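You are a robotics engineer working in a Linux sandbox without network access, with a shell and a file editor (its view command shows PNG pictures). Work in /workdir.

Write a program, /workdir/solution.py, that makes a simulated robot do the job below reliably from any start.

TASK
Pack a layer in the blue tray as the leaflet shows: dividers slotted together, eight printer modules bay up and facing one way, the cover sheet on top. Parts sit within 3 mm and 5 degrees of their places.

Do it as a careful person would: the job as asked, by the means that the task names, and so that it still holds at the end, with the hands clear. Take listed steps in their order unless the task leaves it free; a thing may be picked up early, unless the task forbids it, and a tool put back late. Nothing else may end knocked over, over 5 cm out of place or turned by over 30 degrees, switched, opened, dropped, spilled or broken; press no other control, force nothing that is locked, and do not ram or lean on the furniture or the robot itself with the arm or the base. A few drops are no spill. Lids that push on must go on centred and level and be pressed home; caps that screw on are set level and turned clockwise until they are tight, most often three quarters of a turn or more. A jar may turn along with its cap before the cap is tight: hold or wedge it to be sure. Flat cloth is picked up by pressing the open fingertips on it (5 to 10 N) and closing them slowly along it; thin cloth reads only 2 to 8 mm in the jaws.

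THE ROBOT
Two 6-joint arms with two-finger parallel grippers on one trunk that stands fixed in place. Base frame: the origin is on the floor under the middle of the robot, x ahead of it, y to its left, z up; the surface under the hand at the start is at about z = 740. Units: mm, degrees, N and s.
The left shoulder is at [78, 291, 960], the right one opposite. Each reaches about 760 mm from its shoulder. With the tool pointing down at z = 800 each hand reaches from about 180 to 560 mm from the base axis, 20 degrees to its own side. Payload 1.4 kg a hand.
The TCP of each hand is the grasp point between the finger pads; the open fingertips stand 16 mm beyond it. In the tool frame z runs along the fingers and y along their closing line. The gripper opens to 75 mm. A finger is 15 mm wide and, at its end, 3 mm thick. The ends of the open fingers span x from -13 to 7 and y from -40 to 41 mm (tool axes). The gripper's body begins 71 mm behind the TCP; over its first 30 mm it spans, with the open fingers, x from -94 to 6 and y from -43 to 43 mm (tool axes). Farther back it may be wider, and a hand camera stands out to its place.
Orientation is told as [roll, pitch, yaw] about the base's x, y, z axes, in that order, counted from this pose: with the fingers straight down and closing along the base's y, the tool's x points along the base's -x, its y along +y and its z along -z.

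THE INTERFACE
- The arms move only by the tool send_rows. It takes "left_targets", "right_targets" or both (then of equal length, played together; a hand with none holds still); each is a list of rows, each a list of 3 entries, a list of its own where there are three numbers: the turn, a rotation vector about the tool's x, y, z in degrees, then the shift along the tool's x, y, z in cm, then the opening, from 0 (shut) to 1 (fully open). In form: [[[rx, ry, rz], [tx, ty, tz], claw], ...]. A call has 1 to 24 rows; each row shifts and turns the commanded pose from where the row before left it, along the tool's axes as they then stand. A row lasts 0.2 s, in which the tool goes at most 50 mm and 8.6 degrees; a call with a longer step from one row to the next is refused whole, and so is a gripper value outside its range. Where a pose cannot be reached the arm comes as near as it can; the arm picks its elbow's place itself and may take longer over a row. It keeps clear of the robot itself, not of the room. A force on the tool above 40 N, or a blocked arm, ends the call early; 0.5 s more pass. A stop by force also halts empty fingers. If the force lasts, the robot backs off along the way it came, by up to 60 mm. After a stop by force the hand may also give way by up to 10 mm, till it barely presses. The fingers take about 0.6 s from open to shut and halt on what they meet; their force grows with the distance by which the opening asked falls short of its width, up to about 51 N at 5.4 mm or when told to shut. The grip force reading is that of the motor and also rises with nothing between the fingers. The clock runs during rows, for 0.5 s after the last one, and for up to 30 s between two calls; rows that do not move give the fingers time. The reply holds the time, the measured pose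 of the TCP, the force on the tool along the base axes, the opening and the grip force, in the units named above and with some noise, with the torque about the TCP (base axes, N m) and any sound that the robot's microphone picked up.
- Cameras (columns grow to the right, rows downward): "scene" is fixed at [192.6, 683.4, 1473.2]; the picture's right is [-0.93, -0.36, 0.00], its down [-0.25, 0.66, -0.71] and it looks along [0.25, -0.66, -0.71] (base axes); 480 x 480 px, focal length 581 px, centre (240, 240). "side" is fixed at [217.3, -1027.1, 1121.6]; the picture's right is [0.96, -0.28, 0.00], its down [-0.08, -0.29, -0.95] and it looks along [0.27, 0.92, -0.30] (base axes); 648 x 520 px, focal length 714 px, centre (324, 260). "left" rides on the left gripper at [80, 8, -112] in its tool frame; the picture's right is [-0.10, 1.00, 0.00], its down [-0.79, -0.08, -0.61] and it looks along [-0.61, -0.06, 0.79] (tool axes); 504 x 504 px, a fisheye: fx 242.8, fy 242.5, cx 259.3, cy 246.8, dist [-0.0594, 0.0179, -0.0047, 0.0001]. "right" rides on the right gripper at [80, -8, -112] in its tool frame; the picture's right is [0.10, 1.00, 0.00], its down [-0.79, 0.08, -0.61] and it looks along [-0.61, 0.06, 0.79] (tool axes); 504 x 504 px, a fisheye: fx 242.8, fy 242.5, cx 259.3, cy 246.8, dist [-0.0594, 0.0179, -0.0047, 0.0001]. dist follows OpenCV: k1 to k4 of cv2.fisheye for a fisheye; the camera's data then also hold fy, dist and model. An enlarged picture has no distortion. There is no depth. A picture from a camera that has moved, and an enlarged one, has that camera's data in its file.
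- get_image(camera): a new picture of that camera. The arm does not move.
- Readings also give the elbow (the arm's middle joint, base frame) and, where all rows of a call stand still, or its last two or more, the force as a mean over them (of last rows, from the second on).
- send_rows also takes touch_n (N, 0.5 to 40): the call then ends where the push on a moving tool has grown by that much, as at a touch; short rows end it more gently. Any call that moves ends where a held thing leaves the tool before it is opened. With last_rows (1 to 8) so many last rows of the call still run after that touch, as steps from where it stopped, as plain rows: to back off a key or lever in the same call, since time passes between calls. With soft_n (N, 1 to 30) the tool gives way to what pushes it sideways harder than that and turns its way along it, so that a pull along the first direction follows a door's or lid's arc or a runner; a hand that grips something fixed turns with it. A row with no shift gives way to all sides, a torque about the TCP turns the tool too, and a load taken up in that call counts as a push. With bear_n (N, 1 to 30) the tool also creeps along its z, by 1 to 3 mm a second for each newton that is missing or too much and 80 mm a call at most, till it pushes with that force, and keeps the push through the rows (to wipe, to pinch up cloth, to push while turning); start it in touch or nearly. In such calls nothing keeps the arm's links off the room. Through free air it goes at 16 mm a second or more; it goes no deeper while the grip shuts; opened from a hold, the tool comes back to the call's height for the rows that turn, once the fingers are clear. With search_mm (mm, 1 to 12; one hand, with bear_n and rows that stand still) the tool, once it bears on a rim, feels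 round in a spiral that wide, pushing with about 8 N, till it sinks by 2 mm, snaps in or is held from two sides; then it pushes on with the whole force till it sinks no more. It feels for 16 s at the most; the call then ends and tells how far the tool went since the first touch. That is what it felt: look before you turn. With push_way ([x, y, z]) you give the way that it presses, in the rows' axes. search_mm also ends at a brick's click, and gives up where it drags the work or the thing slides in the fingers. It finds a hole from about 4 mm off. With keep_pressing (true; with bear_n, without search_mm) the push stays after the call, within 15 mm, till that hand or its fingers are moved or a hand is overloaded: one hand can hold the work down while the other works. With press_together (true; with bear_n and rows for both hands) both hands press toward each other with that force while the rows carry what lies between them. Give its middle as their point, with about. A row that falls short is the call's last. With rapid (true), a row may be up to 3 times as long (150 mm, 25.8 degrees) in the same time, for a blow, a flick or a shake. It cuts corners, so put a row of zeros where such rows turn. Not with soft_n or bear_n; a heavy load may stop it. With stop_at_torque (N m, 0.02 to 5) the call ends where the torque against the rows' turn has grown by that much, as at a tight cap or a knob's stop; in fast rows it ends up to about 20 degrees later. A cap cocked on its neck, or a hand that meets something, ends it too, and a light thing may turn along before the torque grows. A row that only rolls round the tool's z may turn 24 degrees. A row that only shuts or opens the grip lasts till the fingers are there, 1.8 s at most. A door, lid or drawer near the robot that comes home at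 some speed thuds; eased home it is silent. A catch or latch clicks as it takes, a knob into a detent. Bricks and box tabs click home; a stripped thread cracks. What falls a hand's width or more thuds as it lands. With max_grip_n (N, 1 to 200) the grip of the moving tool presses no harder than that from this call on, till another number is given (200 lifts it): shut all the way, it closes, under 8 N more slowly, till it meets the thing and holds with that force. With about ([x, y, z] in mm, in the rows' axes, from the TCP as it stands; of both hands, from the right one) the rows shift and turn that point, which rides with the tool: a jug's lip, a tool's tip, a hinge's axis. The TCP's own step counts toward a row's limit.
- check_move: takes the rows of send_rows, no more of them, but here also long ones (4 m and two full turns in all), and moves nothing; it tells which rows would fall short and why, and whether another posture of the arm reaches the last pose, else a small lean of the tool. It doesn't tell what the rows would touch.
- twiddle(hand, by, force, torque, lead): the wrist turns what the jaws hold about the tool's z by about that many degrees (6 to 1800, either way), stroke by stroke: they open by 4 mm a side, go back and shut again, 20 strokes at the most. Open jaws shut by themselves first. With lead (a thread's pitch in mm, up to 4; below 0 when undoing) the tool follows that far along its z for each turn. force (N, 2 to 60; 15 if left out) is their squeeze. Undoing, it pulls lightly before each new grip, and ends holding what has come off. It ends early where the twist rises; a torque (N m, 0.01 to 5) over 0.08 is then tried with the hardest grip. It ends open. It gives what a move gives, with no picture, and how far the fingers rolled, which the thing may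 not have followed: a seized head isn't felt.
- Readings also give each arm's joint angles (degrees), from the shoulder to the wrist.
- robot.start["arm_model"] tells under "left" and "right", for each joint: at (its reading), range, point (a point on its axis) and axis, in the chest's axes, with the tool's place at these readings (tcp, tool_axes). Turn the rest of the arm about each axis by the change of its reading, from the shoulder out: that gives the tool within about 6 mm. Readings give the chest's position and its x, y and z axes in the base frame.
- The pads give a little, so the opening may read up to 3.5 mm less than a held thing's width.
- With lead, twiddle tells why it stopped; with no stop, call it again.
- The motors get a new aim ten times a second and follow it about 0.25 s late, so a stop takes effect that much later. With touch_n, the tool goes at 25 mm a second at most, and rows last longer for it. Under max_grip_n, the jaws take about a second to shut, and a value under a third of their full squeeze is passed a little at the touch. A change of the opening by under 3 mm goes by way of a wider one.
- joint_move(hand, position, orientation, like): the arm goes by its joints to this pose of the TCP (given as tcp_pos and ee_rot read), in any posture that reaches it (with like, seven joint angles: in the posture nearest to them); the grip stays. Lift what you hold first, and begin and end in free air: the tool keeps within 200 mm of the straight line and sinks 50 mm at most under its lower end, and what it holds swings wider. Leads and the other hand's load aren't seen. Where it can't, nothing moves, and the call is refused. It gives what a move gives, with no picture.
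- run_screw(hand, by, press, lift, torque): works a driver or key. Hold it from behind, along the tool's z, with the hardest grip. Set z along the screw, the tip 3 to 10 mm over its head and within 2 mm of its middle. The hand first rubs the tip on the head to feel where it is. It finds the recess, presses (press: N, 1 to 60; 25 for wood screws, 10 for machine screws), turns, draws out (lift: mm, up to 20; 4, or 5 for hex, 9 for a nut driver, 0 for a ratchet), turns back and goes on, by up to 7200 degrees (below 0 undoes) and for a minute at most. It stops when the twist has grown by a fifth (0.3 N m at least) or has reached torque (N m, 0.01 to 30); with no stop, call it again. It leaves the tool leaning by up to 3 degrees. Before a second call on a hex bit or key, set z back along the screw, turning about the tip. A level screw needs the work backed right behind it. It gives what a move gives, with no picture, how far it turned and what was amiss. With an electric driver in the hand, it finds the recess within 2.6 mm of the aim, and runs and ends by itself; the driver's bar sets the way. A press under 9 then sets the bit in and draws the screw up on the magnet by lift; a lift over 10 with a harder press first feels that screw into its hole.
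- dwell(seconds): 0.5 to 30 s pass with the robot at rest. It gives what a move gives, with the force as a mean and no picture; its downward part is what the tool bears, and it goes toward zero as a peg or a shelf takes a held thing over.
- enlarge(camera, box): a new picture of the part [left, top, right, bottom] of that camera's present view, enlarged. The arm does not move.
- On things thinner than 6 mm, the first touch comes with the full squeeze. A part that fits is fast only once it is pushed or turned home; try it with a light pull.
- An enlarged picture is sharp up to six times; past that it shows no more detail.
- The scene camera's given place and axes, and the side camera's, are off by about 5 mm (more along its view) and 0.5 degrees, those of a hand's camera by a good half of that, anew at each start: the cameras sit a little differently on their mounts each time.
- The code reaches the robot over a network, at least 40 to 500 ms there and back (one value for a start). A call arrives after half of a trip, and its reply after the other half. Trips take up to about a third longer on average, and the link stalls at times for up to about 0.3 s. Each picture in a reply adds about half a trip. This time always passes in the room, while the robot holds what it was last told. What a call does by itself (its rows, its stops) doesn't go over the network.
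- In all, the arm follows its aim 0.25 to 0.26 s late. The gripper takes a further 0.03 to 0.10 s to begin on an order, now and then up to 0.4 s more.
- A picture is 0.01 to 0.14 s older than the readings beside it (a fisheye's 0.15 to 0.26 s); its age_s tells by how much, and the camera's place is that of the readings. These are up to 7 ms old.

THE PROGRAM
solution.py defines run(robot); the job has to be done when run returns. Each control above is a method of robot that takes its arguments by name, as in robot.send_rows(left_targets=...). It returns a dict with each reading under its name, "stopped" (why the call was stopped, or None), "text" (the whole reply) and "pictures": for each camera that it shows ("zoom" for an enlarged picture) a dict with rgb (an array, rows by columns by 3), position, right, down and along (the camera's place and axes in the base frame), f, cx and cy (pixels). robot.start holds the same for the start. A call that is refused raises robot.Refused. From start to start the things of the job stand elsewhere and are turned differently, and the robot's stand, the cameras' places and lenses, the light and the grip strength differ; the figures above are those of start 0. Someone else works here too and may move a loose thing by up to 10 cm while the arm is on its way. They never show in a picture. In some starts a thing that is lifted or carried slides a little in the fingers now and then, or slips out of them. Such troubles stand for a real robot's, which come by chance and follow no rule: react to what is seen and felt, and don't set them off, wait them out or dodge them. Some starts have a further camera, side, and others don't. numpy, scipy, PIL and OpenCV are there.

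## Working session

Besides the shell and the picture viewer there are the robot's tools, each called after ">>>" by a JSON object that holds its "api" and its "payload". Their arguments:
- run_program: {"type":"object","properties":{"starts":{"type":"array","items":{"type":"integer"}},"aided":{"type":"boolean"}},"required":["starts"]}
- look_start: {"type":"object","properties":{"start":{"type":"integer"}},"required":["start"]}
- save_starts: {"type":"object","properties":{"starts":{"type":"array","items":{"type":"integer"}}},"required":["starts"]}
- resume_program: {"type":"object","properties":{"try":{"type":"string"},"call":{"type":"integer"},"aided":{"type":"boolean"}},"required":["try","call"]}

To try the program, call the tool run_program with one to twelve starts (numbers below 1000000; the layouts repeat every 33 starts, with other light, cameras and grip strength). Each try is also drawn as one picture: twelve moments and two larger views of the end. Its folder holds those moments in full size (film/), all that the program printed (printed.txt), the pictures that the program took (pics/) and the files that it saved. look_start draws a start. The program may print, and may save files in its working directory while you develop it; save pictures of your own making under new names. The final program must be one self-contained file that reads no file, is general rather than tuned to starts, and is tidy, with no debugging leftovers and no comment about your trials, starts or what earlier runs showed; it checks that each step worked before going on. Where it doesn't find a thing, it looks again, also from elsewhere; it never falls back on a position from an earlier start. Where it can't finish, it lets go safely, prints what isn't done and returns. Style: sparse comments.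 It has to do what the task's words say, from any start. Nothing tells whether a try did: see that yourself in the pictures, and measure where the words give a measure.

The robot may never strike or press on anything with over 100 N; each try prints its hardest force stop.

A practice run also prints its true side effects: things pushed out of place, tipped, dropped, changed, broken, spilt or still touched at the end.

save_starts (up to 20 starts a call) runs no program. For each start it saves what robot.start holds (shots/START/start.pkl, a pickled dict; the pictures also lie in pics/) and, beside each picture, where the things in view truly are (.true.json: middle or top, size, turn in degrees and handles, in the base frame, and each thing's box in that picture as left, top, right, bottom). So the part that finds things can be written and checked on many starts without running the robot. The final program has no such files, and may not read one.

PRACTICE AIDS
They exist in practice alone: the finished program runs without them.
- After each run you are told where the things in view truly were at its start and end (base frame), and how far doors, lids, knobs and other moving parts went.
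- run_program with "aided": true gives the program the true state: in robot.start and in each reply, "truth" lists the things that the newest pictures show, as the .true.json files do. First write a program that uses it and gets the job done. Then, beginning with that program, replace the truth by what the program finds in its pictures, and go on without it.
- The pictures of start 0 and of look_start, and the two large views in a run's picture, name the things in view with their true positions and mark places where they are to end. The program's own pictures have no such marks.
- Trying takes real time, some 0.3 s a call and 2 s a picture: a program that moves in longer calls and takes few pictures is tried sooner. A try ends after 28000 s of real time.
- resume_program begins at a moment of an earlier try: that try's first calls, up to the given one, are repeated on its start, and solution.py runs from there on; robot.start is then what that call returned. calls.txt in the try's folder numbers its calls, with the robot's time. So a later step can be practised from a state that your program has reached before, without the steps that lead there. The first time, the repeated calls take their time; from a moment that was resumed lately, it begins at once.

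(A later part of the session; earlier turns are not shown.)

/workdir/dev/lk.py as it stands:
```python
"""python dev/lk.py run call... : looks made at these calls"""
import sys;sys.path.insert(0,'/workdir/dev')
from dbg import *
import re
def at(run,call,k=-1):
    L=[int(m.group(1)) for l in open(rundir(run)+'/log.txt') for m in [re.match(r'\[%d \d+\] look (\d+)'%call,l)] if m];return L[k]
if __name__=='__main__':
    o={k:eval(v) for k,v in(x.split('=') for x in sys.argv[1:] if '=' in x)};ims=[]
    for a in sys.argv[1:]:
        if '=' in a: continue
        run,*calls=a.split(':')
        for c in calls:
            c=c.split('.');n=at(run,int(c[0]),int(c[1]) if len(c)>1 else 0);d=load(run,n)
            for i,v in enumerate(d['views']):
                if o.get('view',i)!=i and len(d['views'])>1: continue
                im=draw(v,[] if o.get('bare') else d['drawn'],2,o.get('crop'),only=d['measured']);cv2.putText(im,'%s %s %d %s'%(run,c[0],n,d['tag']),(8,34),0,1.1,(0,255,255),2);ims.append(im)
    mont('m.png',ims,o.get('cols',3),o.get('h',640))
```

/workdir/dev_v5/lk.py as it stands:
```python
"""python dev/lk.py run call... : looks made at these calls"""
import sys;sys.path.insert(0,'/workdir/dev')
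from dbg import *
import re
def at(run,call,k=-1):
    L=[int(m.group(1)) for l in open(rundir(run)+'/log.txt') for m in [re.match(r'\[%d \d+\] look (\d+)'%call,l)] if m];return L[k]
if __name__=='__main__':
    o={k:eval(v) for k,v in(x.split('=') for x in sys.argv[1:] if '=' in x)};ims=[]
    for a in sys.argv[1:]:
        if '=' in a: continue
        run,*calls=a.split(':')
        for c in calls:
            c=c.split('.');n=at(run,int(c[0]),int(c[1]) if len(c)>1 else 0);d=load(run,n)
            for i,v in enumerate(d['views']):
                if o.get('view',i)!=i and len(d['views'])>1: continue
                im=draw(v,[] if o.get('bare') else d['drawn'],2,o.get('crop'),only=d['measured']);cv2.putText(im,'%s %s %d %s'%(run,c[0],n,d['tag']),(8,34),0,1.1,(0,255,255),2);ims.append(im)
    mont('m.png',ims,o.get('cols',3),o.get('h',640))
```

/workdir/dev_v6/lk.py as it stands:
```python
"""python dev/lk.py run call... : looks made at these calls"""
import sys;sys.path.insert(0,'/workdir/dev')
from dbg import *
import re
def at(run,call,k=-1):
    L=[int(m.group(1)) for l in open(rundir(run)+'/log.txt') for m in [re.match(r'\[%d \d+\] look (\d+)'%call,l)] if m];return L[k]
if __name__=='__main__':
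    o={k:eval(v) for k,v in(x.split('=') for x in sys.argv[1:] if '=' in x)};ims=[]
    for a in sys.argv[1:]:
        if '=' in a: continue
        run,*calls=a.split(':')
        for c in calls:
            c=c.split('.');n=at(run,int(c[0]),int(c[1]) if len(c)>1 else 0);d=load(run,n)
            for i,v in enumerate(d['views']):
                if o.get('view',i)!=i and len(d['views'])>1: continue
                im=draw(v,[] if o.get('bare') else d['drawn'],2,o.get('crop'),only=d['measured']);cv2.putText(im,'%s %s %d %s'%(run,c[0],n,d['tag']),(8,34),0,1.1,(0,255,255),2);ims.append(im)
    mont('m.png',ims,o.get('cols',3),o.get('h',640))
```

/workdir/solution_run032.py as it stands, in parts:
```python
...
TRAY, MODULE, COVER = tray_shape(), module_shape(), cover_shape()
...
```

View /workdir/m.png

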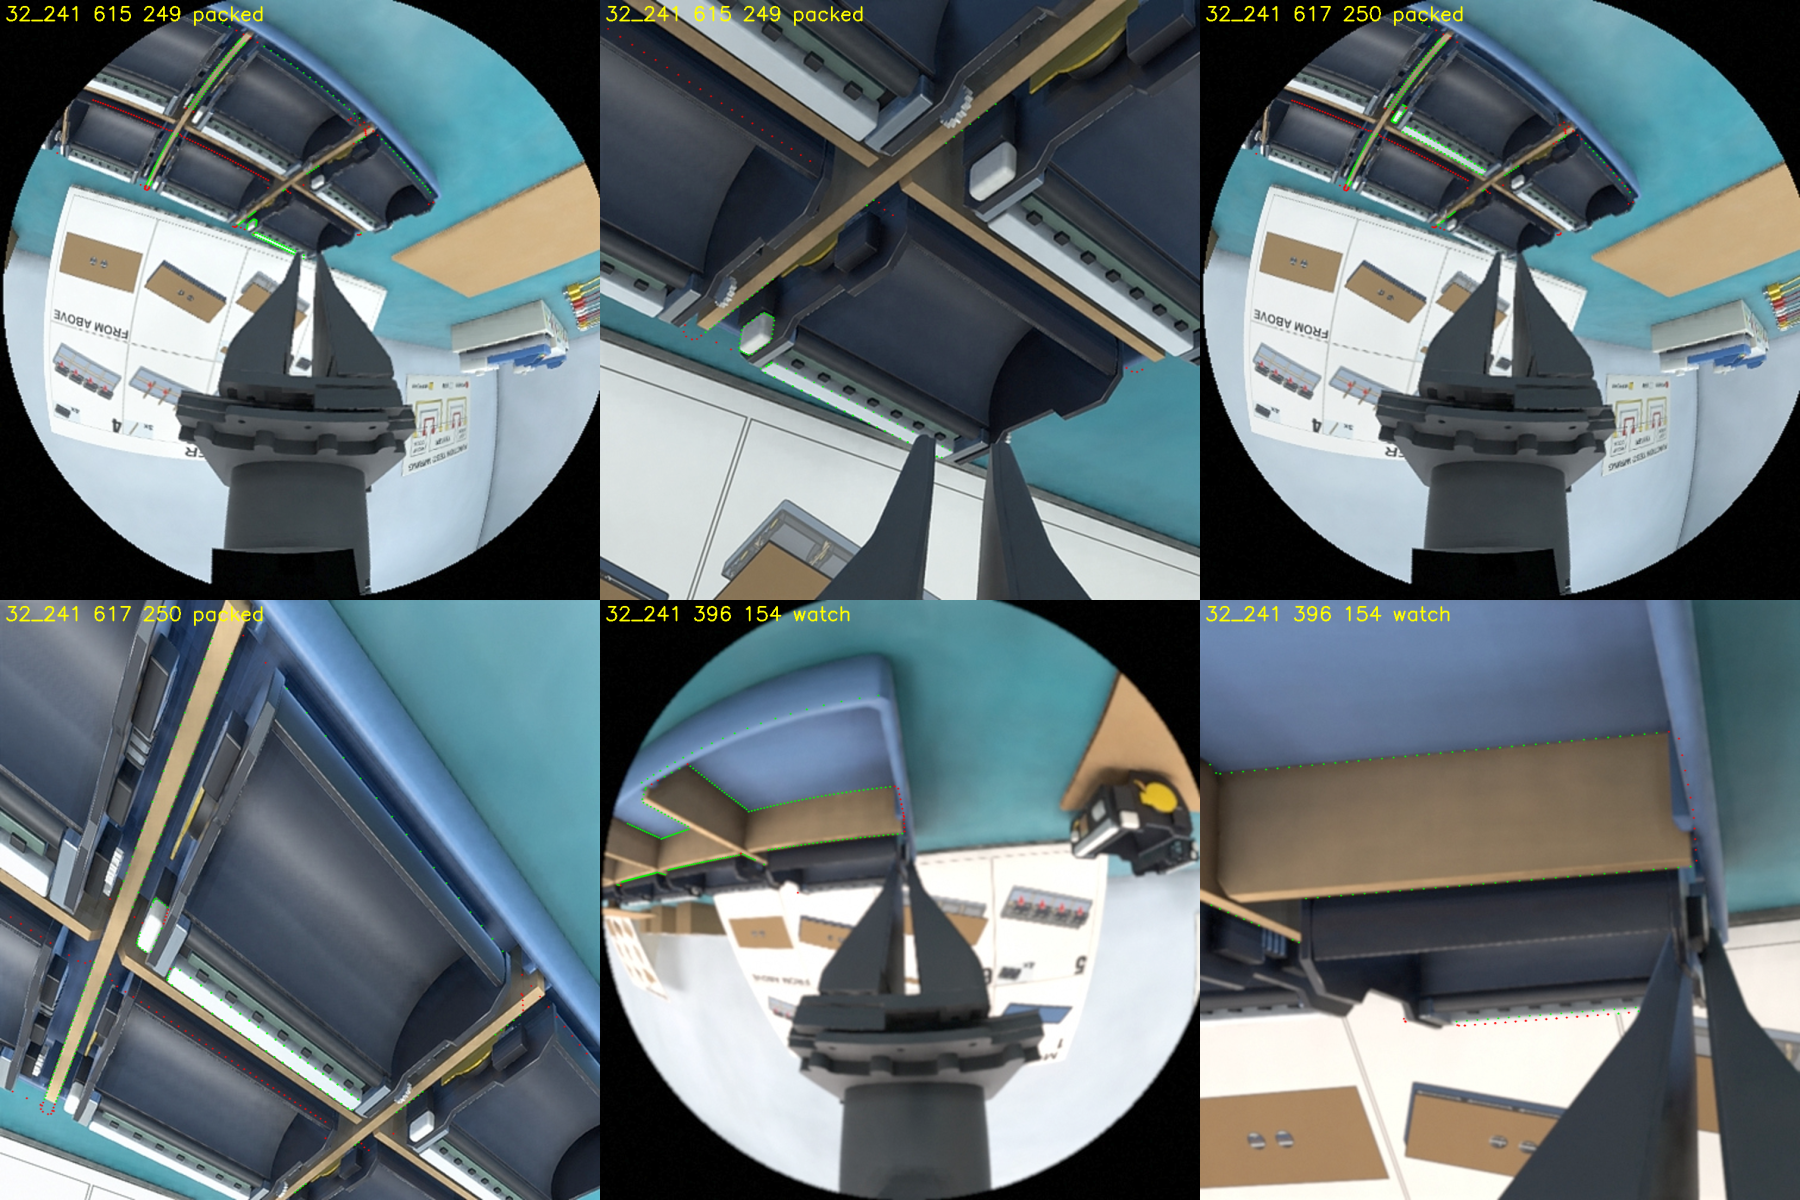

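```bash
cd /workdir && cat > dev/x14.py <<'EOF'
"""packed measurements per cell, with the truth"""
import sys,re,numpy as np
run=sys.argv[1]
C=[(x,y) for y in(35,-35) for x in(123,41,-41,-123)]
for s in sys.argv[2:]:
    L=open(f'/workdir/runs/{run}_start{s}/log.txt').read().split('\n');print('==',s)
    out={i:[] for i in range(8)};tray=None;phase=''
    for l in L:
        if 'STEP check' in l: phase='c'
        m=re.match(r'\s+TRAY \[(.*?)\]',l)
        if m: tray=min(map(float,m.group(1).split()[:2]))
        m=re.match(r'\[(\d+) \d+\] MOVE (\d)',l)
        if m and out[int(m.group(2))]: out[int(m.group(2))].append('REDO')
        m=re.match(r'\[(\d+) \d+\]\s+packed (\d) \[(.*?)\] moved \[(.*?)\] \[(.*?)\] (.*)',l)
        if m:
            i=int(m.group(2));v=[float(x) for x in m.group(3).split()];sc=min(map(float,m.group(5).split()[:2]))
            T=[(np.array([float(x) for x in a.split()]),int(b)) for a,b,c in re.findall(r'\[(.*?)\]/(-?\d+)/(\d+)',m.group(6))]
            t=min(T,key=lambda t:np.linalg.norm(t[0][:2]-C[i])) if T else None
            out[i].append('%s%s(%.1f %.1f %.0f|%.2f %.2f|%s)'%(phase,m.group(1),v[0],v[1],v[5],sc,tray,'%d %d %d'%(*(t[0][:2]-C[i]),t[1]) if t else ''))
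    for i in out: print(' ',i,*out[i][:5])
EOF
python dev/x14.py 032 258 253 248 237 244 250
```

```text
== 258
  0 298(0.2 1.1 0|0.88 0.77|0 1 0) c522(0.1 1.0 0|0.92 0.95|0 1 0)
  1 321(-0.1 1.0 -0|0.96 0.84|0 1 -1) c524(0.1 0.8 -0|0.98 0.95|0 1 -1)
  2 351(-0.5 -0.1 -1|0.95 0.87|-1 1 -1) c532(-0.4 -0.3 -1|0.96 0.76|-1 1 -1)
  3 376(0.5 1.3 -0|0.85 0.96|0 3 -1) c534(0.5 1.3 -0|0.89 0.77|0 3 -1)
  4 402(-0.1 -0.2 1|0.93 0.89|-1 0 0) c526(-0.3 -0.1 1|0.95 0.93|-1 0 0)
  5 426(-0.7 -0.0 0|0.96 0.90|-2 1 0) c528(-0.7 0.1 0|0.97 0.89|-2 1 0)
  6 469(-0.5 1.7 -0|0.95 0.66|-1 3 -1) c536(-0.5 1.8 -0|0.96 0.74|-1 3 -1)
  7 518(0.3 0.6 -1|0.95 0.88|-1 3 -1) c538(0.5 0.6 -0|0.97 0.76|-1 3 -1)
== 253
  0 281(-0.7 0.9 0|0.93 0.89|-2 1 0) c507(-0.8 0.9 0|0.90 0.76|-2 1 0) c538(-0.8 1.0 0|0.90 0.74|-2 1 0) c568(-0.8 0.9 1|0.90 0.72|-1 0 0)
  1 310(-0.0 0.2 1|0.95 0.78|0 0 1) c509(-0.3 0.0 1|0.96 0.79|0 0 1) c540(-0.2 0.1 1|0.97 0.75|0 0 1) c570(-0.1 0.1 1|0.96 0.72|0 0 1)
  2 339(-0.5 -1.0 0|0.80 0.88|-1 -1 0) c519(-0.6 -1.1 0|0.96 0.82|-1 -1 0) c548(-0.6 -1.1 0|0.96 0.78|-1 -1 0) c579(-0.6 -1.1 0|0.96 0.76|-1 -1 0)
  3 364(0.3 1.0 -0|0.95 0.89|0 1 0) c521(-3.7 1.2 -0|0.93 0.80|0 1 0) REDO c550(-4.7 1.1 0|0.93 0.78|0 1 0) REDO
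  4 394(-1.2 0.4 1|0.97 0.92|-2 1 1) c511(-1.3 0.3 1|0.83 0.72|-2 1 1) c542(-1.2 0.3 1|0.95 0.74|-2 1 1) c572(-1.1 0.3 1|0.95 0.70|-2 1 1)
  5 421(0.4 -0.3 0|0.96 0.77|0 0 0) c513(0.3 -0.4 0|0.97 0.79|0 0 0) c544(0.5 -0.4 0|0.97 0.76|0 0 0) c574(0.6 -0.4 0|0.96 0.72|0 0 0)
  6 467(0.6 0.4 -0|0.90 0.63|1 1 0) c523(0.6 0.4 -0|0.95 0.82|1 1 0) c552(0.6 0.4 -0|0.95 0.79|1 1 0) c583(0.6 0.5 -0|0.96 0.77|1 1 0)
  7 503(0.2 -0.1 0|0.93 0.98|0 0 0) c525(0.2 -0.3 0|0.80 0.76|0 0 0) c554(0.2 -0.3 0|0.86 0.74|0 0 0) c585(0.2 -0.2 0|0.88 0.71|0 0 0)
== 248
  0 346(-0.2 1.4 0|0.95 0.82|-1 1 0) c733(-0.1 1.3 1|0.89 0.75|-1 1 0)
  1 378(1.7 0.7 -1|0.95 0.84|2 1 -1) c735(1.6 0.6 -1|0.96 0.78|2 1 -1)
  2 408(-0.7 0.2 0|0.96 0.82|-1 1 1) c743(-0.7 0.1 0|0.97 0.79|-1 1 1)
  3 454(0.4 2.0 -1|0.90 0.88|0 3 -1) c745(0.8 2.2 -1|0.85 0.81|0 3 -1)
  4 479(0.2 2.2 0|0.92 0.70|0 3 0) REDO 547(0.2 1.5 -1|0.90 0.73|0 2 -1) c737(-0.0 1.4 -1|0.95 0.71|0 2 -1)
  5 615(0.7 -0.5 1|0.90 0.70|1 0 0) c739(0.8 -0.4 1|0.97 0.70|1 0 0)
  6 676(0.6 -1.2 0|0.95 0.66|0 0 0) c747(0.7 -1.2 1|0.97 0.78|0 0 0)
  7 729(0.2 2.0 -0|0.93 0.90|0 3 0) c749(0.6 2.2 -0|0.86 0.77|0 3 0)
== 237
  0 328(-0.1 0.7 0|0.95 0.84|0 1 0) c673(0.3 0.5 0|0.95 0.78|1 0 0) c704(0.4 0.9 1|0.89 0.65|1 0 0)
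  1 355(1.2 1.3 -1|0.97 0.84|1 1 -1) c675(-3.3 1.1 -0|0.90 0.77|2 1 -1) REDO c706(1.8 1.6 -0|0.97 0.76|2 2 -1)
  2 384(1.0 -0.4 1|0.96 0.96|1 -1 0) c683(1.1 -0.7 1|0.97 0.85|2 -1 0) c714(1.1 -0.7 1|0.97 0.81|2 -1 0)
  3 416(0.3 -0.3 -0|0.96 0.86|0 1 -1) c685(0.9 -0.2 -0|0.92 0.86|1 0 -1) c716(-3.0 -0.2 -1|0.93 0.81|1 0 -1) REDO c749(0.6 -0.4 -1|0.91 0.87|2 0 -1)
  4 459(2.4 0.3 1|0.94 0.69|2 -1 0) REDO 484(0.1 0.1 -0|0.89 0.73|0 -1 -1) c677(0.1 0.2 -0|0.95 0.78|0 -1 -1) c708(0.0 0.2 -0|0.95 0.76|0 -1 -1)
  5 548(-0.3 1.8 -1|0.90 0.78|-1 2 -2) c679(0.1 2.0 -1|0.97 0.70|-1 2 -2) c710(-0.3 1.8 -1|0.94 0.70|-1 2 -2)
  6 590(-0.3 2.2 -0|0.89 0.74|0 2 -1) REDO 621(0.2 0.2 -0|0.94 0.65|0 0 -1) c687(0.1 0.2 -0|0.97 0.85|0 0 -1) c718(0.1 0.2 -0|0.97 0.80|0 0 -1)
  7 669(1.2 0.6 0|0.90 0.83|1 1 0) c689(1.6 0.8 0|0.91 0.81|1 1 0) c720(1.6 0.8 0|0.91 0.77|1 1 0)
== 244
  0 284(-0.7 -0.1 0|0.93 0.81|-1 -1 0) c599(-0.9 -0.1 0|0.97 0.78|-1 -1 0)
  1 321(-1.1 -0.1 -0|0.63 0.78|1 0 0) c601(2.5 -0.1 0|0.80 0.79|1 0 0) REDO c642(1.1 2.0 0|0.90 0.81|2 2 0)
  2 356(-1.1 0.9 1|0.95 0.97|-1 1 1) c610(-0.8 1.0 1|0.94 0.78|-1 1 1)
  3 380(-0.6 0.2 -0|0.93 0.85|0 1 0) c612(-0.5 0.5 0|0.93 0.82|0 1 0)
  4 423(-0.2 -1.2 1|0.93 0.91|0 -2 0) c603(-0.3 -1.1 1|0.97 0.75|0 -2 0)
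  5 473(1.8 0.5 -0|0.95 0.73|2 0 -1) c605(2.0 0.5 -0|0.95 0.67|2 0 -1)
  6 549(0.1 1.0 -1|0.95 0.63|0 1 -1) c614(0.4 1.0 -1|0.97 0.70|0 1 -1)
  7 595(-0.2 1.3 -1|0.94 0.88|0 2 -2) c616(-0.1 1.2 -1|0.80 0.78|0 2 -2)
== 250
  0 423(-0.6 1.8 0|0.95 0.84|0 0 0) c709(-0.7 1.8 0|0.92 0.69|0 0 0)
  1 455(0.3 -1.5 1|0.83 0.84|0 -1 0) c711(0.0 -1.4 1|0.85 0.69|0 -1 0)
  2 486(1.1 -0.1 -1|0.89 0.83|1 0 -1) c719(1.3 0.0 -1|0.96 0.76|1 1 -1)
  3 521(-0.5 -0.3 -0|0.92 0.91|0 1 0) c721(0.2 -0.2 -0|0.92 0.77|0 1 0)
  4 568(0.3 0.9 0|0.88 0.79|-1 0 0) c713(0.1 1.2 0|0.95 0.69|-1 0 0)
  5 615(0.3 -0.6 -0|0.95 0.72|0 -1 -1) c715(0.4 -0.2 -0|0.97 0.70|0 -1 -1)
  6 654(-1.0 -0.3 -0|0.96 0.73|-2 1 -1) c723(-1.1 -0.2 -0|0.96 0.78|-2 1 -1)
  7 705(1.2 0.6 0|0.90 0.85|1 2 0) c725(1.4 0.8 0|0.82 0.76|1 2 0)
```

```bash
cd /workdir && python dev/lk.py 32_253:521.-1 32_237:675.-1:716.-1 32_244:321.-1:601.-1 32_234:738.-1 view=1 cols=3 h=660 2>&1 | tail -5; grep -A4 "^\[521 .*look\|^\[550 .*look" runs/032_start253/log.txt | cut -c1-150
```

```text
[521 887] look 285 packed 
      MODULE [0.65 0.97 0.94]/45 moved [-0.22  0.11  0.   -0.    0.    0.13] sd [0.51 0.27 0.3  0.5  0.5  0.51] 
      TRAY [0.81 0.93 0.93]/550 moved [-0.06 -0.08 -0.    0.   -0.    0.04] sd [1.35 1.41 0.   0.   0.   0.29] 
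      PALM [0. 0. 0.]/0 moved [-0.01 -0.02 -0.1  -0.09  0.1  -0.  ] sd [1.34 1.34 0.21 0.11 0.18 0.28]
[521 887] look 286 packed 
      MODULE [0.8  0.92 0.9 ]/45 moved [-1.29 -0.03  0.    0.    0.   -0.04] sd [0.35 0.27 0.3  0.5  0.5  0.6 ] 
      TRAY [0.8  0.93 0.91]/540 moved [-0.07 -0.1  -0.    0.   -0.    0.  ] sd [1.35 1.41 0.   0.   0.   0.29] 
      PALM [0. 0. 0.]/0 moved [-0.02 -0.02 -0.03 -0.04  0.07 -0.  ] sd [1.34 1.34 0.21 0.11 0.18 0.28]
[521 887] look 287 packed 
      MODULE [0.93 0.94 0.91]/66 moved [ 0.17  0.07 -0.01 -0.01 -0.03 -0.08] sd [0.25 0.27 0.3  0.5  0.49 0.47] 
      TRAY [0.8  0.92 0.9 ]/537 moved [-0.08  0.02 -0.   -0.   -0.   -0.03] sd [1.35 1.42 0.   0.   0.   0.29] 
      PALM [0. 0. 0.]/0 moved [ 0.01 -0.02 -0.07 -0.06 -0.04 -0.  ] sd [1.34 1.34 0.22 0.11 0.2  0.28]
[521 887]    packed 3 [-3.7   1.21 -0.01 -0.01 -0.03 -0.12] moved [-4.05  0.17] [0.93 0.94 0.91] [ 41. -35.  20.]/0/0 [41. 35. 20.]/1/0 [-123.   36.  
--
[550 919] look 300 packed 
      MODULE [0.94 0.93 0.91]/66 moved [-1.01 -0.07  0.    0.    0.02  0.27] sd [0.54 0.43 0.3  0.5  0.5  1.16] 
      TRAY [0.78 0.92 0.88]/534 moved [-0.09 -0.03  0.    0.   -0.    0.05] sd [1.36 1.42 0.   0.   0.   0.29] 
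      PALM [0. 0. 0.]/0 moved [-0.   -0.02  0.07 -0.06  0.02  0.  ] sd [1.34 1.34 0.23 0.12 0.21 0.28]
[550 919]    packed 3 [-4.72  1.14  0.    0.    0.02  0.15] moved [-1.01 -0.07] [0.94 0.93 0.91] [ 41. -35.  20.]/0/0 [41. 35. 20.]/1/0 [-123.   36.  
```

View /workdir/m.png

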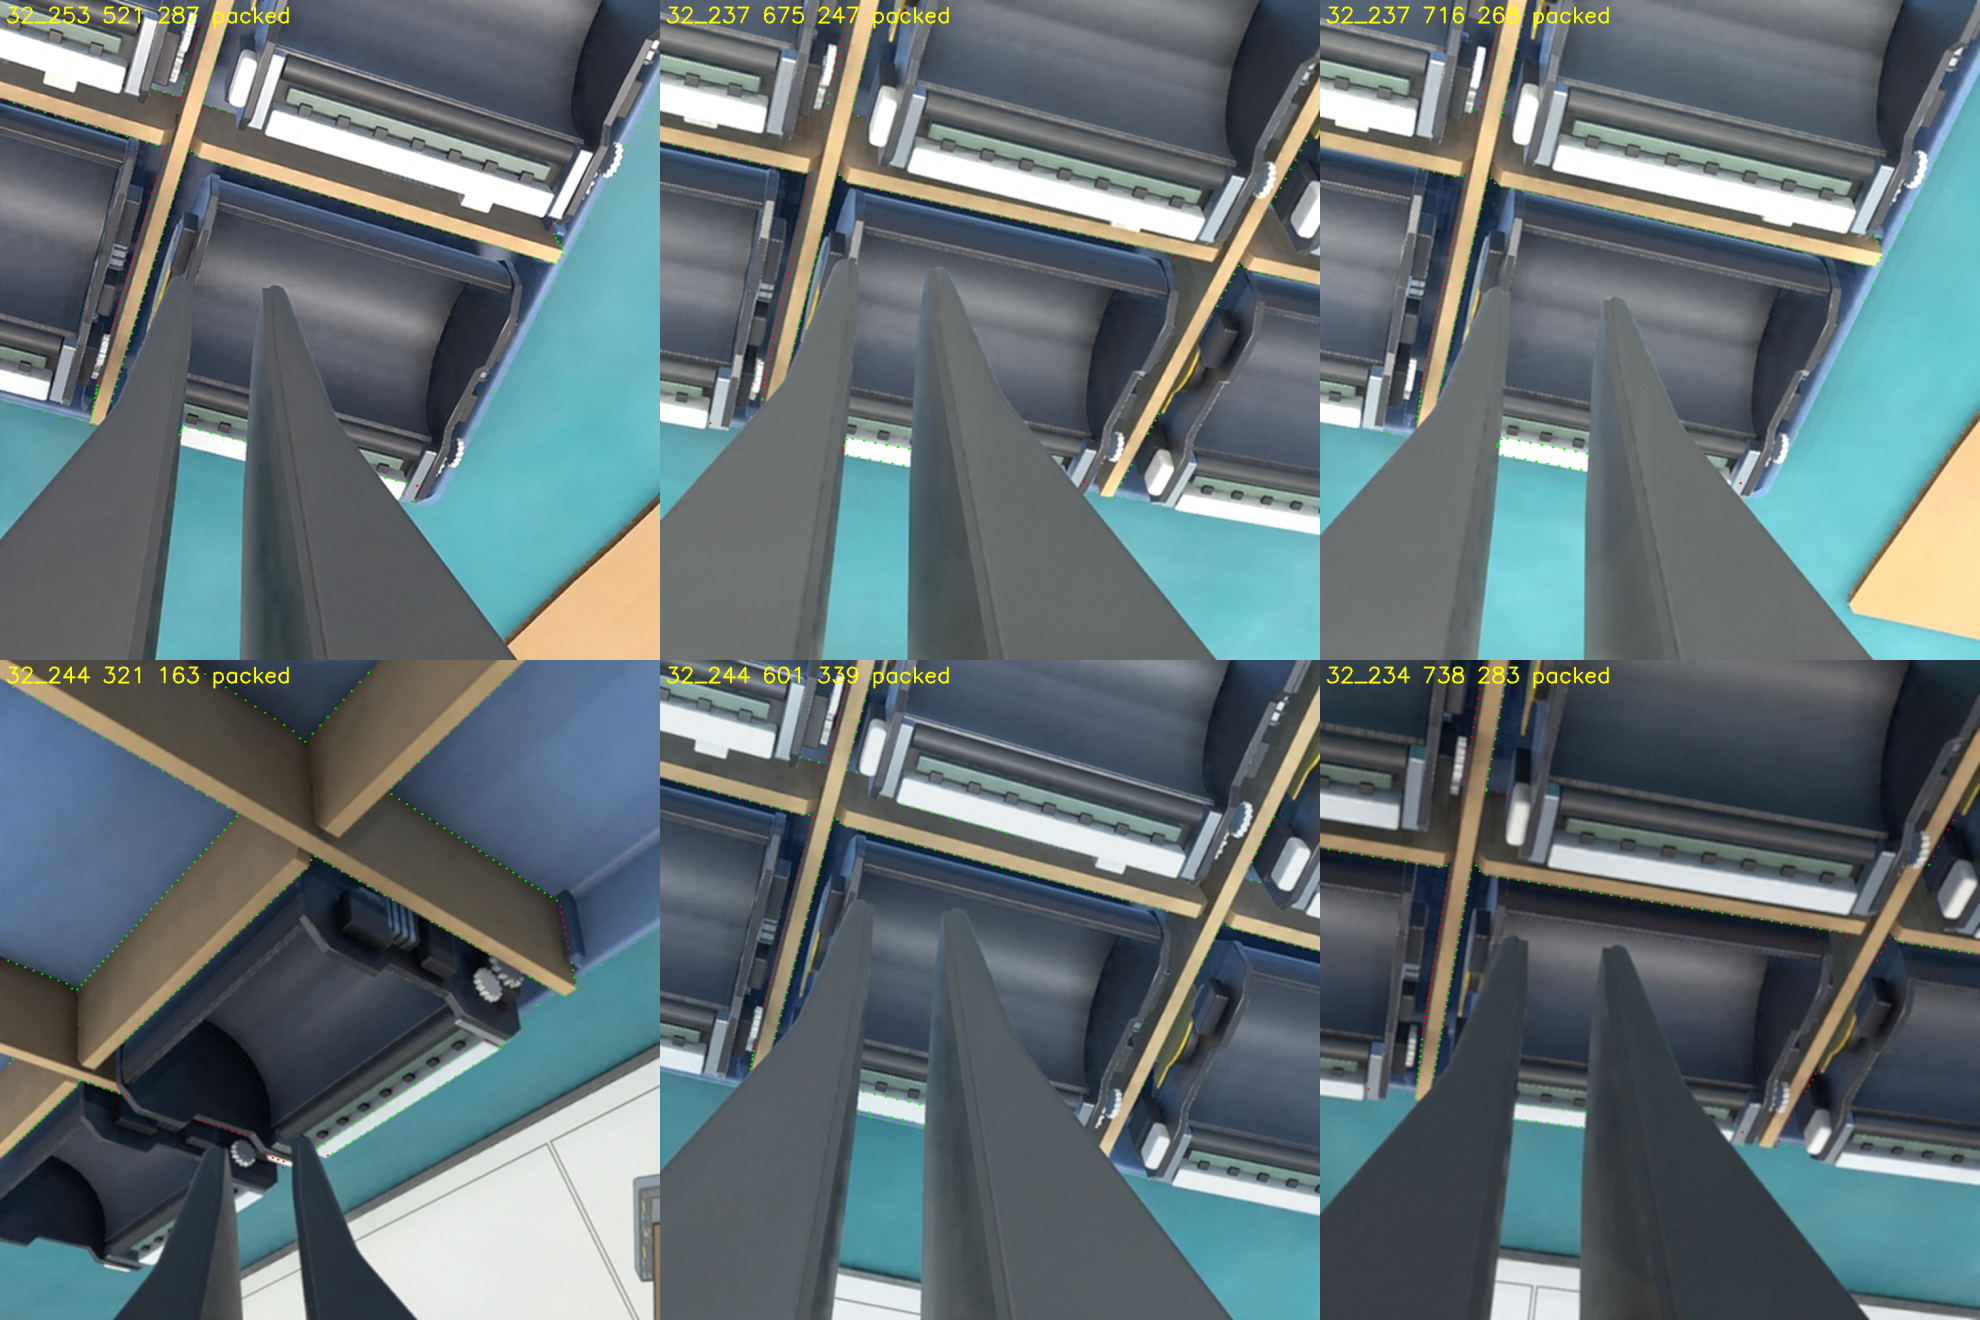

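```bash
cd /workdir && cat > tr <<'EOF'
#!/bin/bash
# tr run start call-from call-to
awk -v a=$3 -v b=$4 '/^\[[0-9]+ /{n=substr($1,2)+0} n>=a && n<=b' runs/0$1_start$2/log.txt | grep -v '^      [A-Z]' | grep -v '] look ' | grep -v '^left_\|^right_\|^chest\|^right joints\|^left joints' | sed 's/  */ /g; s/\[ /[/g; s/ \]/]/g' | cut -c1-${W:-210}
EOF
chmod +x tr; ./tr 32 261 505 545; echo; ./tr 32 237 480 505; echo; ./tr 32 244 283 300; echo; ./tr 32 234 530 556
```

```text
[505 779] watch [1.39 -0.23 2.64 1.45 -0.23 1.43] in hand [-0.11 -0.2 -0.18 1.37 -0.08 0.06] [0.89 0.98 0.99] [0.75 0.97 0.96]
[505 779] tips 2.1 3.0
[511 787] packed 5 [-3.15 0.1 0.07 0.25 -0.03 1.23] moved [-4.61 0.52] [0.79 0.79 0.81] [43. -34. 20.]/1/0 [123. -36. 20.]/0/0 [-41. 36. 20.]/0/0 [41. 35. 20.]/-1/0 [123. 36. 20.]/0/0 [-122. 35. 20.]/-1/0
[511 787] MOVE 5 right cell 0.0 [520.48 -158.32 760.07] -84.23 grip 3.5 0.0 [520.63 -161.47 760.]
[514 792] at module [0.32 -0.46 0. -0. -0. -0.] [0.79 0.79 0.81] vs truth [8.06 18.31 0.07] yaw 1.8 tilt 0
[517 798] nudge [0. 0. 2.08 -2.24 -0.12 0.] did [-0.01 -0.77 1.5 -1.39 -0.02 0.01] miss [1.28 -0.28 6.94 0.08 0.31 0.02] -> [1.24 -0.24 6.87 0.16 0.62 0.01]
[518 799] nudge [0. 1.11 0. -0.39 -0.09 0.] did [0.03 0.08 -0.21 0.17 -0.05 -0.02] miss [1.27 -0.25 6.84 0.16 0.62 0.01] -> [1.35 -0.29 6.97 0.13 0.61 0.02]
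[519 801] TROUBLE fill_cell (5,) the fingers do not get down to a module
[522 802] packed 5 [-3.08 0.24 0.02 0.19 -0.01 1.18] moved [0.07 0.13] [0.81 0.89 0.9] [43. -34. 20.]/1/0 [123. -36. 20.]/0/0 [-41. 36. 20.]/0/0 [41. 35. 20.]/-1/0 [123. 36. 20.]/0/0 [-122. 35. 20.]/-1/0
[522 802] MOVE 5 right cell 2.8 [520.48 -158.44 760.02] -84.31 grip 3.5 2.8 [520.49 -161.54 760.]
[525 807] at module [0.84 0.05 -0. -0. -0. -0.27] [0.81 0.89 0.9] vs truth [8.61 17.73 0.02] yaw 1.4 tilt 0
[530 816] TROUBLE fill_cell (5,) the fingers do not get down to a module
[531 818] vantage right 230 57 -163.01
[535 820] packed 5 [1.07 2.94 0.06 0.25 0.07 -0.56] moved [4.21 2.61] [0.97 0.99 0.98] [42. -31. 20.]/-1/0 [123. -36. 20.]/0/0 [-41. 36. 20.]/0/0 [41. 35. 20.]/-1/0 [123. 36. 20.]/0/0 [-122. 35. 20.]/-1/0
[535 820] MOVE 5 right cell 8.0 [523.41 -163.88 760.06] -86.05 grip 1.6 8.0 [520.4 -163.04 760.]
[538 828] at module [-2.66 -1.06 0. -0. 0. 0.27] [0.97 0.99 0.98] vs truth [7.16 14.71 0.06] yaw 2.2 tilt 0
[541 836] gripped 2.3 [0.32 1.36 -0.85 -0.34 0.09 0.09]
[543 838] held [-4.21 -27.82 7.93] [2.03 -0.12 -1.51 -0.28 -0.04 -1.25] [0.96 0.93 0.97]

[484 712] packed 4 [0.13 0.11 0.02 0.19 0. -0.19] moved [0.07 0.5] [0.92 0.89 0.89] [-39. 34. 20.]/0/0 [123. -36. 20.]/-1/0 [-122. 35. 20.]/-1/0 [43. 36. 20.]/-1/0 [124. 35. 20.]/0/0
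[484 712] STEP module 6
[484 712] MOVE 5 right cell 13.72 [643.21 -51.15 759.3] 74.3 grip 15 5.8 [527.85 -327.27 760.]
[487 718] lift -0.34
[487 718] at module [-4.86 -2.25 0.19 0.71 -0.46 0.27] [0.89 0.99 0.95] vs truth [-3.97 10.56 1.45] yaw 0.6 tilt 5
[489 722] nudge [0. 0. -0.85 0.79 -0.19 0.] did [-0.16 0.01 -2.17 1.42 -0.2 0.01] miss [-0.87 -0.42 -1.04 0.01 -0.06 -0.03] -> [2.22 1.12 1.16 -0.3 0.06 0.15]
[490 724] nudge [0. 0. 1.15 -0.38 0. 0.] did [0.04 -0.03 1.68 -1.02 -0.01 0.02] miss [2.22 1.14 1.14 -0.3 0.06 0.15] -> [-0.39 0. -0.43 -0.1 -0.12 -0.]
[492 727] nudge [0. 0. 1. -0.62 -0.31 0.] did [0.02 -0.14 0.33 -0.49 -0.42 0.06] miss [1.98 0.47 2.28 -0.03 0.09 0.1] -> [1.79 1. 2.35 -0.26 0.01 0.2]
[493 729] nudge [0. 0. 0.97 -0.36 0.08 0.] did [0.04 0.07 0.27 -0.32 0.19 0.02] miss [1.79 1.02 2.35 -0.26 0.02 0.2] -> [1.5 0.78 1.17 -0.2 0.08 0.21]
[494 730] nudge [0. 0. 0.58 0. -0.14 -0.1] did [-0.11 -0.04 -0.3 0.42 -0.16 -0.09] miss [1.5 0.78 1.16 -0.2 0.08 0.21] -> [1.66 0.93 2.34 -0.23 0. 0.15]
[494 730] TROUBLE fill_cell (5,) the fingers do not get down to a module
[495 732] MOVE 5 left relay 3.0 [518.9 198.06 757.02] 130.98 grip 15 3.0 [355. -20. 756.5]
[498 738] lift 3.2
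[498 738] at module [3.36 -0.75 0.05 -0.16 0.08 0.18] [0.97 0.97 0.94] vs truth [-9.73 16.09 1.07] yaw 1.2 tilt 0
[501 744] gripped 18.1 [-1.58 1.23 -1.17 -0.31 -0.19 0.14]
[503 746] held [2.29 18.16 2.94] [1.03 0.76 -1.62 3.08 -0.23 2.08] [0.97 0.99 0.96]

[284 474] packed 0 [-0.72 -0.05 0. 0.06 -0. 0.22] moved [0.11 0.28] [0.93 0.97 0.97] [122. 34. 20.]/0/0
[284 474] STEP module 2
[284 474] MOVE 1 left cell 13.72 [487.44 273.76 757.3] -163.51 grip 3.5 9.4 [520.2 -169.37 760.]
[287 481] lift 4.68
[287 481] at module [2.41 -5.59 0.03 -0.51 -0.08 0.21] [0.75 0.74 0.88] vs truth [4.54 4.44 -1.66] yaw -0.3 tilt 0
[292 492] TROUBLE fill_cell (1,) the fingers do not get down to a module
[293 494] MOVE 1 left cell 22.3 [616.99 140.81 758.31] -29.69 grip 1.6 17.4 [520.2 -169.37 760.]
[294 495] route arch (np.float64(1.0), 2, np.float64(0.0))
[296 499] lift 6.05
[296 499] at module [-4.01 2.41 0.17 0.11 0.62 0.91] [0.88 0.98 0.98] vs truth [4.71 0.88 0.64] yaw 0.2 tilt 2
[299 505] gripped 3.0 [0.35 0.38 0.29 0.01 0.08 -0.09]

[530 945] watch [-0.16 -0.26 2.65 1.46 0.23 -0.1] in hand [0.1 -0.14 -0.03 0.77 -0.06 -0.02] [0.93 0.93 0.95] [0.88 0.96 0.94]
[530 945] tips 5.12 1.5
[536 954] packed 4 [2.9 -2.49 0.03 0.11 0.01 0.38] moved [3.02 -0.26] [0.9 0.98 0.97] [-41. 35. 20.]/1/0 [41. 35. 20.]/1/0 [-122. 34. 20.]/0/0 [123. -36. 20.]/1/0 [122. 36. 20.]/1/0
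[536 954] MOVE 4 right cell 0.0 [545.27 -260.04 760.03] -84.8 grip 3.5 0.0 [547.51 -256.94 760.]
[539 960] at module [0.45 -1.34 0. 0. -0. -0.2] [0.9 0.98 0.97] vs truth [3.98 -14.62 0.03] yaw -2.0 tilt 0
[542 967] nudge [0. 0. 1.79 -1.89 0.19 0.] did [-0.06 -0.3 0.6 -0.62 0.19 -0.03] miss [1.23 0.26 5.96 -0.01 0.24 0.01] -> [1.3 0.43 5.83 -0.02 0.4 -0.03]
[543 968] nudge [0.14 0. 1.78 -1.81 0. 0.] did [0.14 -0.96 1.86 -1.81 0.02 0.12] miss [1.31 0.43 5.82 -0.02 0.4 -0.03] -> [1.4 0.2 5.71 -0.04 0.85 0.06]
[544 970] nudge [0. 0.94 0. 0. 0.14 0.] did [-0.15 -0.04 0.03 0.04 0.01 0.02] miss [1.44 0.2 5.67 -0.04 0.85 0.06] -> [1.34 0.44 5.84 -0.04 0.83 0.03]
[544 970] TROUBLE fill_cell (4,) the fingers do not get down to a module
[547 972] packed 4 [-0.23 -2.2 0.03 0.06 0.05 0.67] moved [-3.13 0.32] [0.81 0.96 0.97] [-41. 35. 20.]/1/0 [41. 35. 20.]/1/0 [-122. 34. 20.]/0/0 [123. -36. 20.]/1/0 [122. 36. 20.]/1/0
[547 972] STEP module 6
[547 972] MOVE 5 left relay 22.1 [739.4 343.62 757.18] -20.32 grip 1.6 17.4 [355. 40. 756.5]
[550 980] lift 6.29
[550 980] at module [-4.62 5.97 0.2 0.69 0.17 0.74] [0.81 0.96 0.96] vs truth [17.14 -6.18 1.38] yaw -1.6 tilt 0
[553 987] gripped 3.3 [-0.98 0. 0.9 0.01 -0.06 0.05]
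[555 989] held [5.92 -28.62 6.14] [0.61 0.08 -2.78 -5.46 0.16 0.22] [0.69 0.9 0.93]
[556 992] route arch (np.float64(2.0), 4, np.float64(0.0))
```

```bash
cd /workdir && grep -A1 "^\[511 .*look\|^\[522 .*look" runs/032_start261/log.txt | cut -c1-150;  grep -A1 "^\[536 .*look\|^\[547 .*look" runs/032_start234/log.txt | cut -c1-150; python dev/lk.py 32_261:511.0:511.-1:535.-1 32_234:536.0:536.-1:547.-1 view=1 cols=3 h=660 2>&1 | tail -5
```

```text
[511 787] look 275 packed 
      MODULE [0.72 0.95 0.94]/139 moved [ 0.3   0.66  0.01  0.11 -0.   -0.16] sd [0.25 0.3  0.3  0.47 0.49 0.51] 
--
[511 787] look 276 packed 
      MODULE [0.23 0.84 0.83]/140 moved [-0.72 -0.03  0.01  0.1   0.   -0.06] sd [0.4  0.3  0.3  0.48 0.5  0.54] 
--
[511 787] look 277 packed 
      MODULE [0.79 0.79 0.81]/142 moved [-0.89 -0.09  0.06  0.14 -0.03 -0.03] sd [0.25 0.29 0.29 0.48 0.49 0.56] 
--
[522 802] look 279 packed 
      MODULE [0.81 0.89 0.9 ]/124 moved [ 0.07  0.13  0.02  0.19 -0.01 -0.06] sd [0.3  0.33 0.3  0.48 0.49 0.62] 
[536 954] look 208 packed 
      MODULE [0.73 0.99 0.98]/156 moved [-0.17 -0.28  0.01  0.06 -0.02  0.55] sd [0.21 0.3  0.29 0.47 0.45 0.46] 
--
[536 954] look 209 packed 
      MODULE [0.9  0.98 0.97]/126 moved [-0.81  0.    0.02  0.05  0.03 -0.02] sd [0.29 0.31 0.29 0.48 0.49 0.56] 
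--
[547 972] look 211 packed 
      MODULE [0.81 0.96 0.97]/175 moved [-3.13  0.32  0.03  0.06  0.05  0.29] sd [0.19 0.32 0.29 0.47 0.45 0.5 ] 
```

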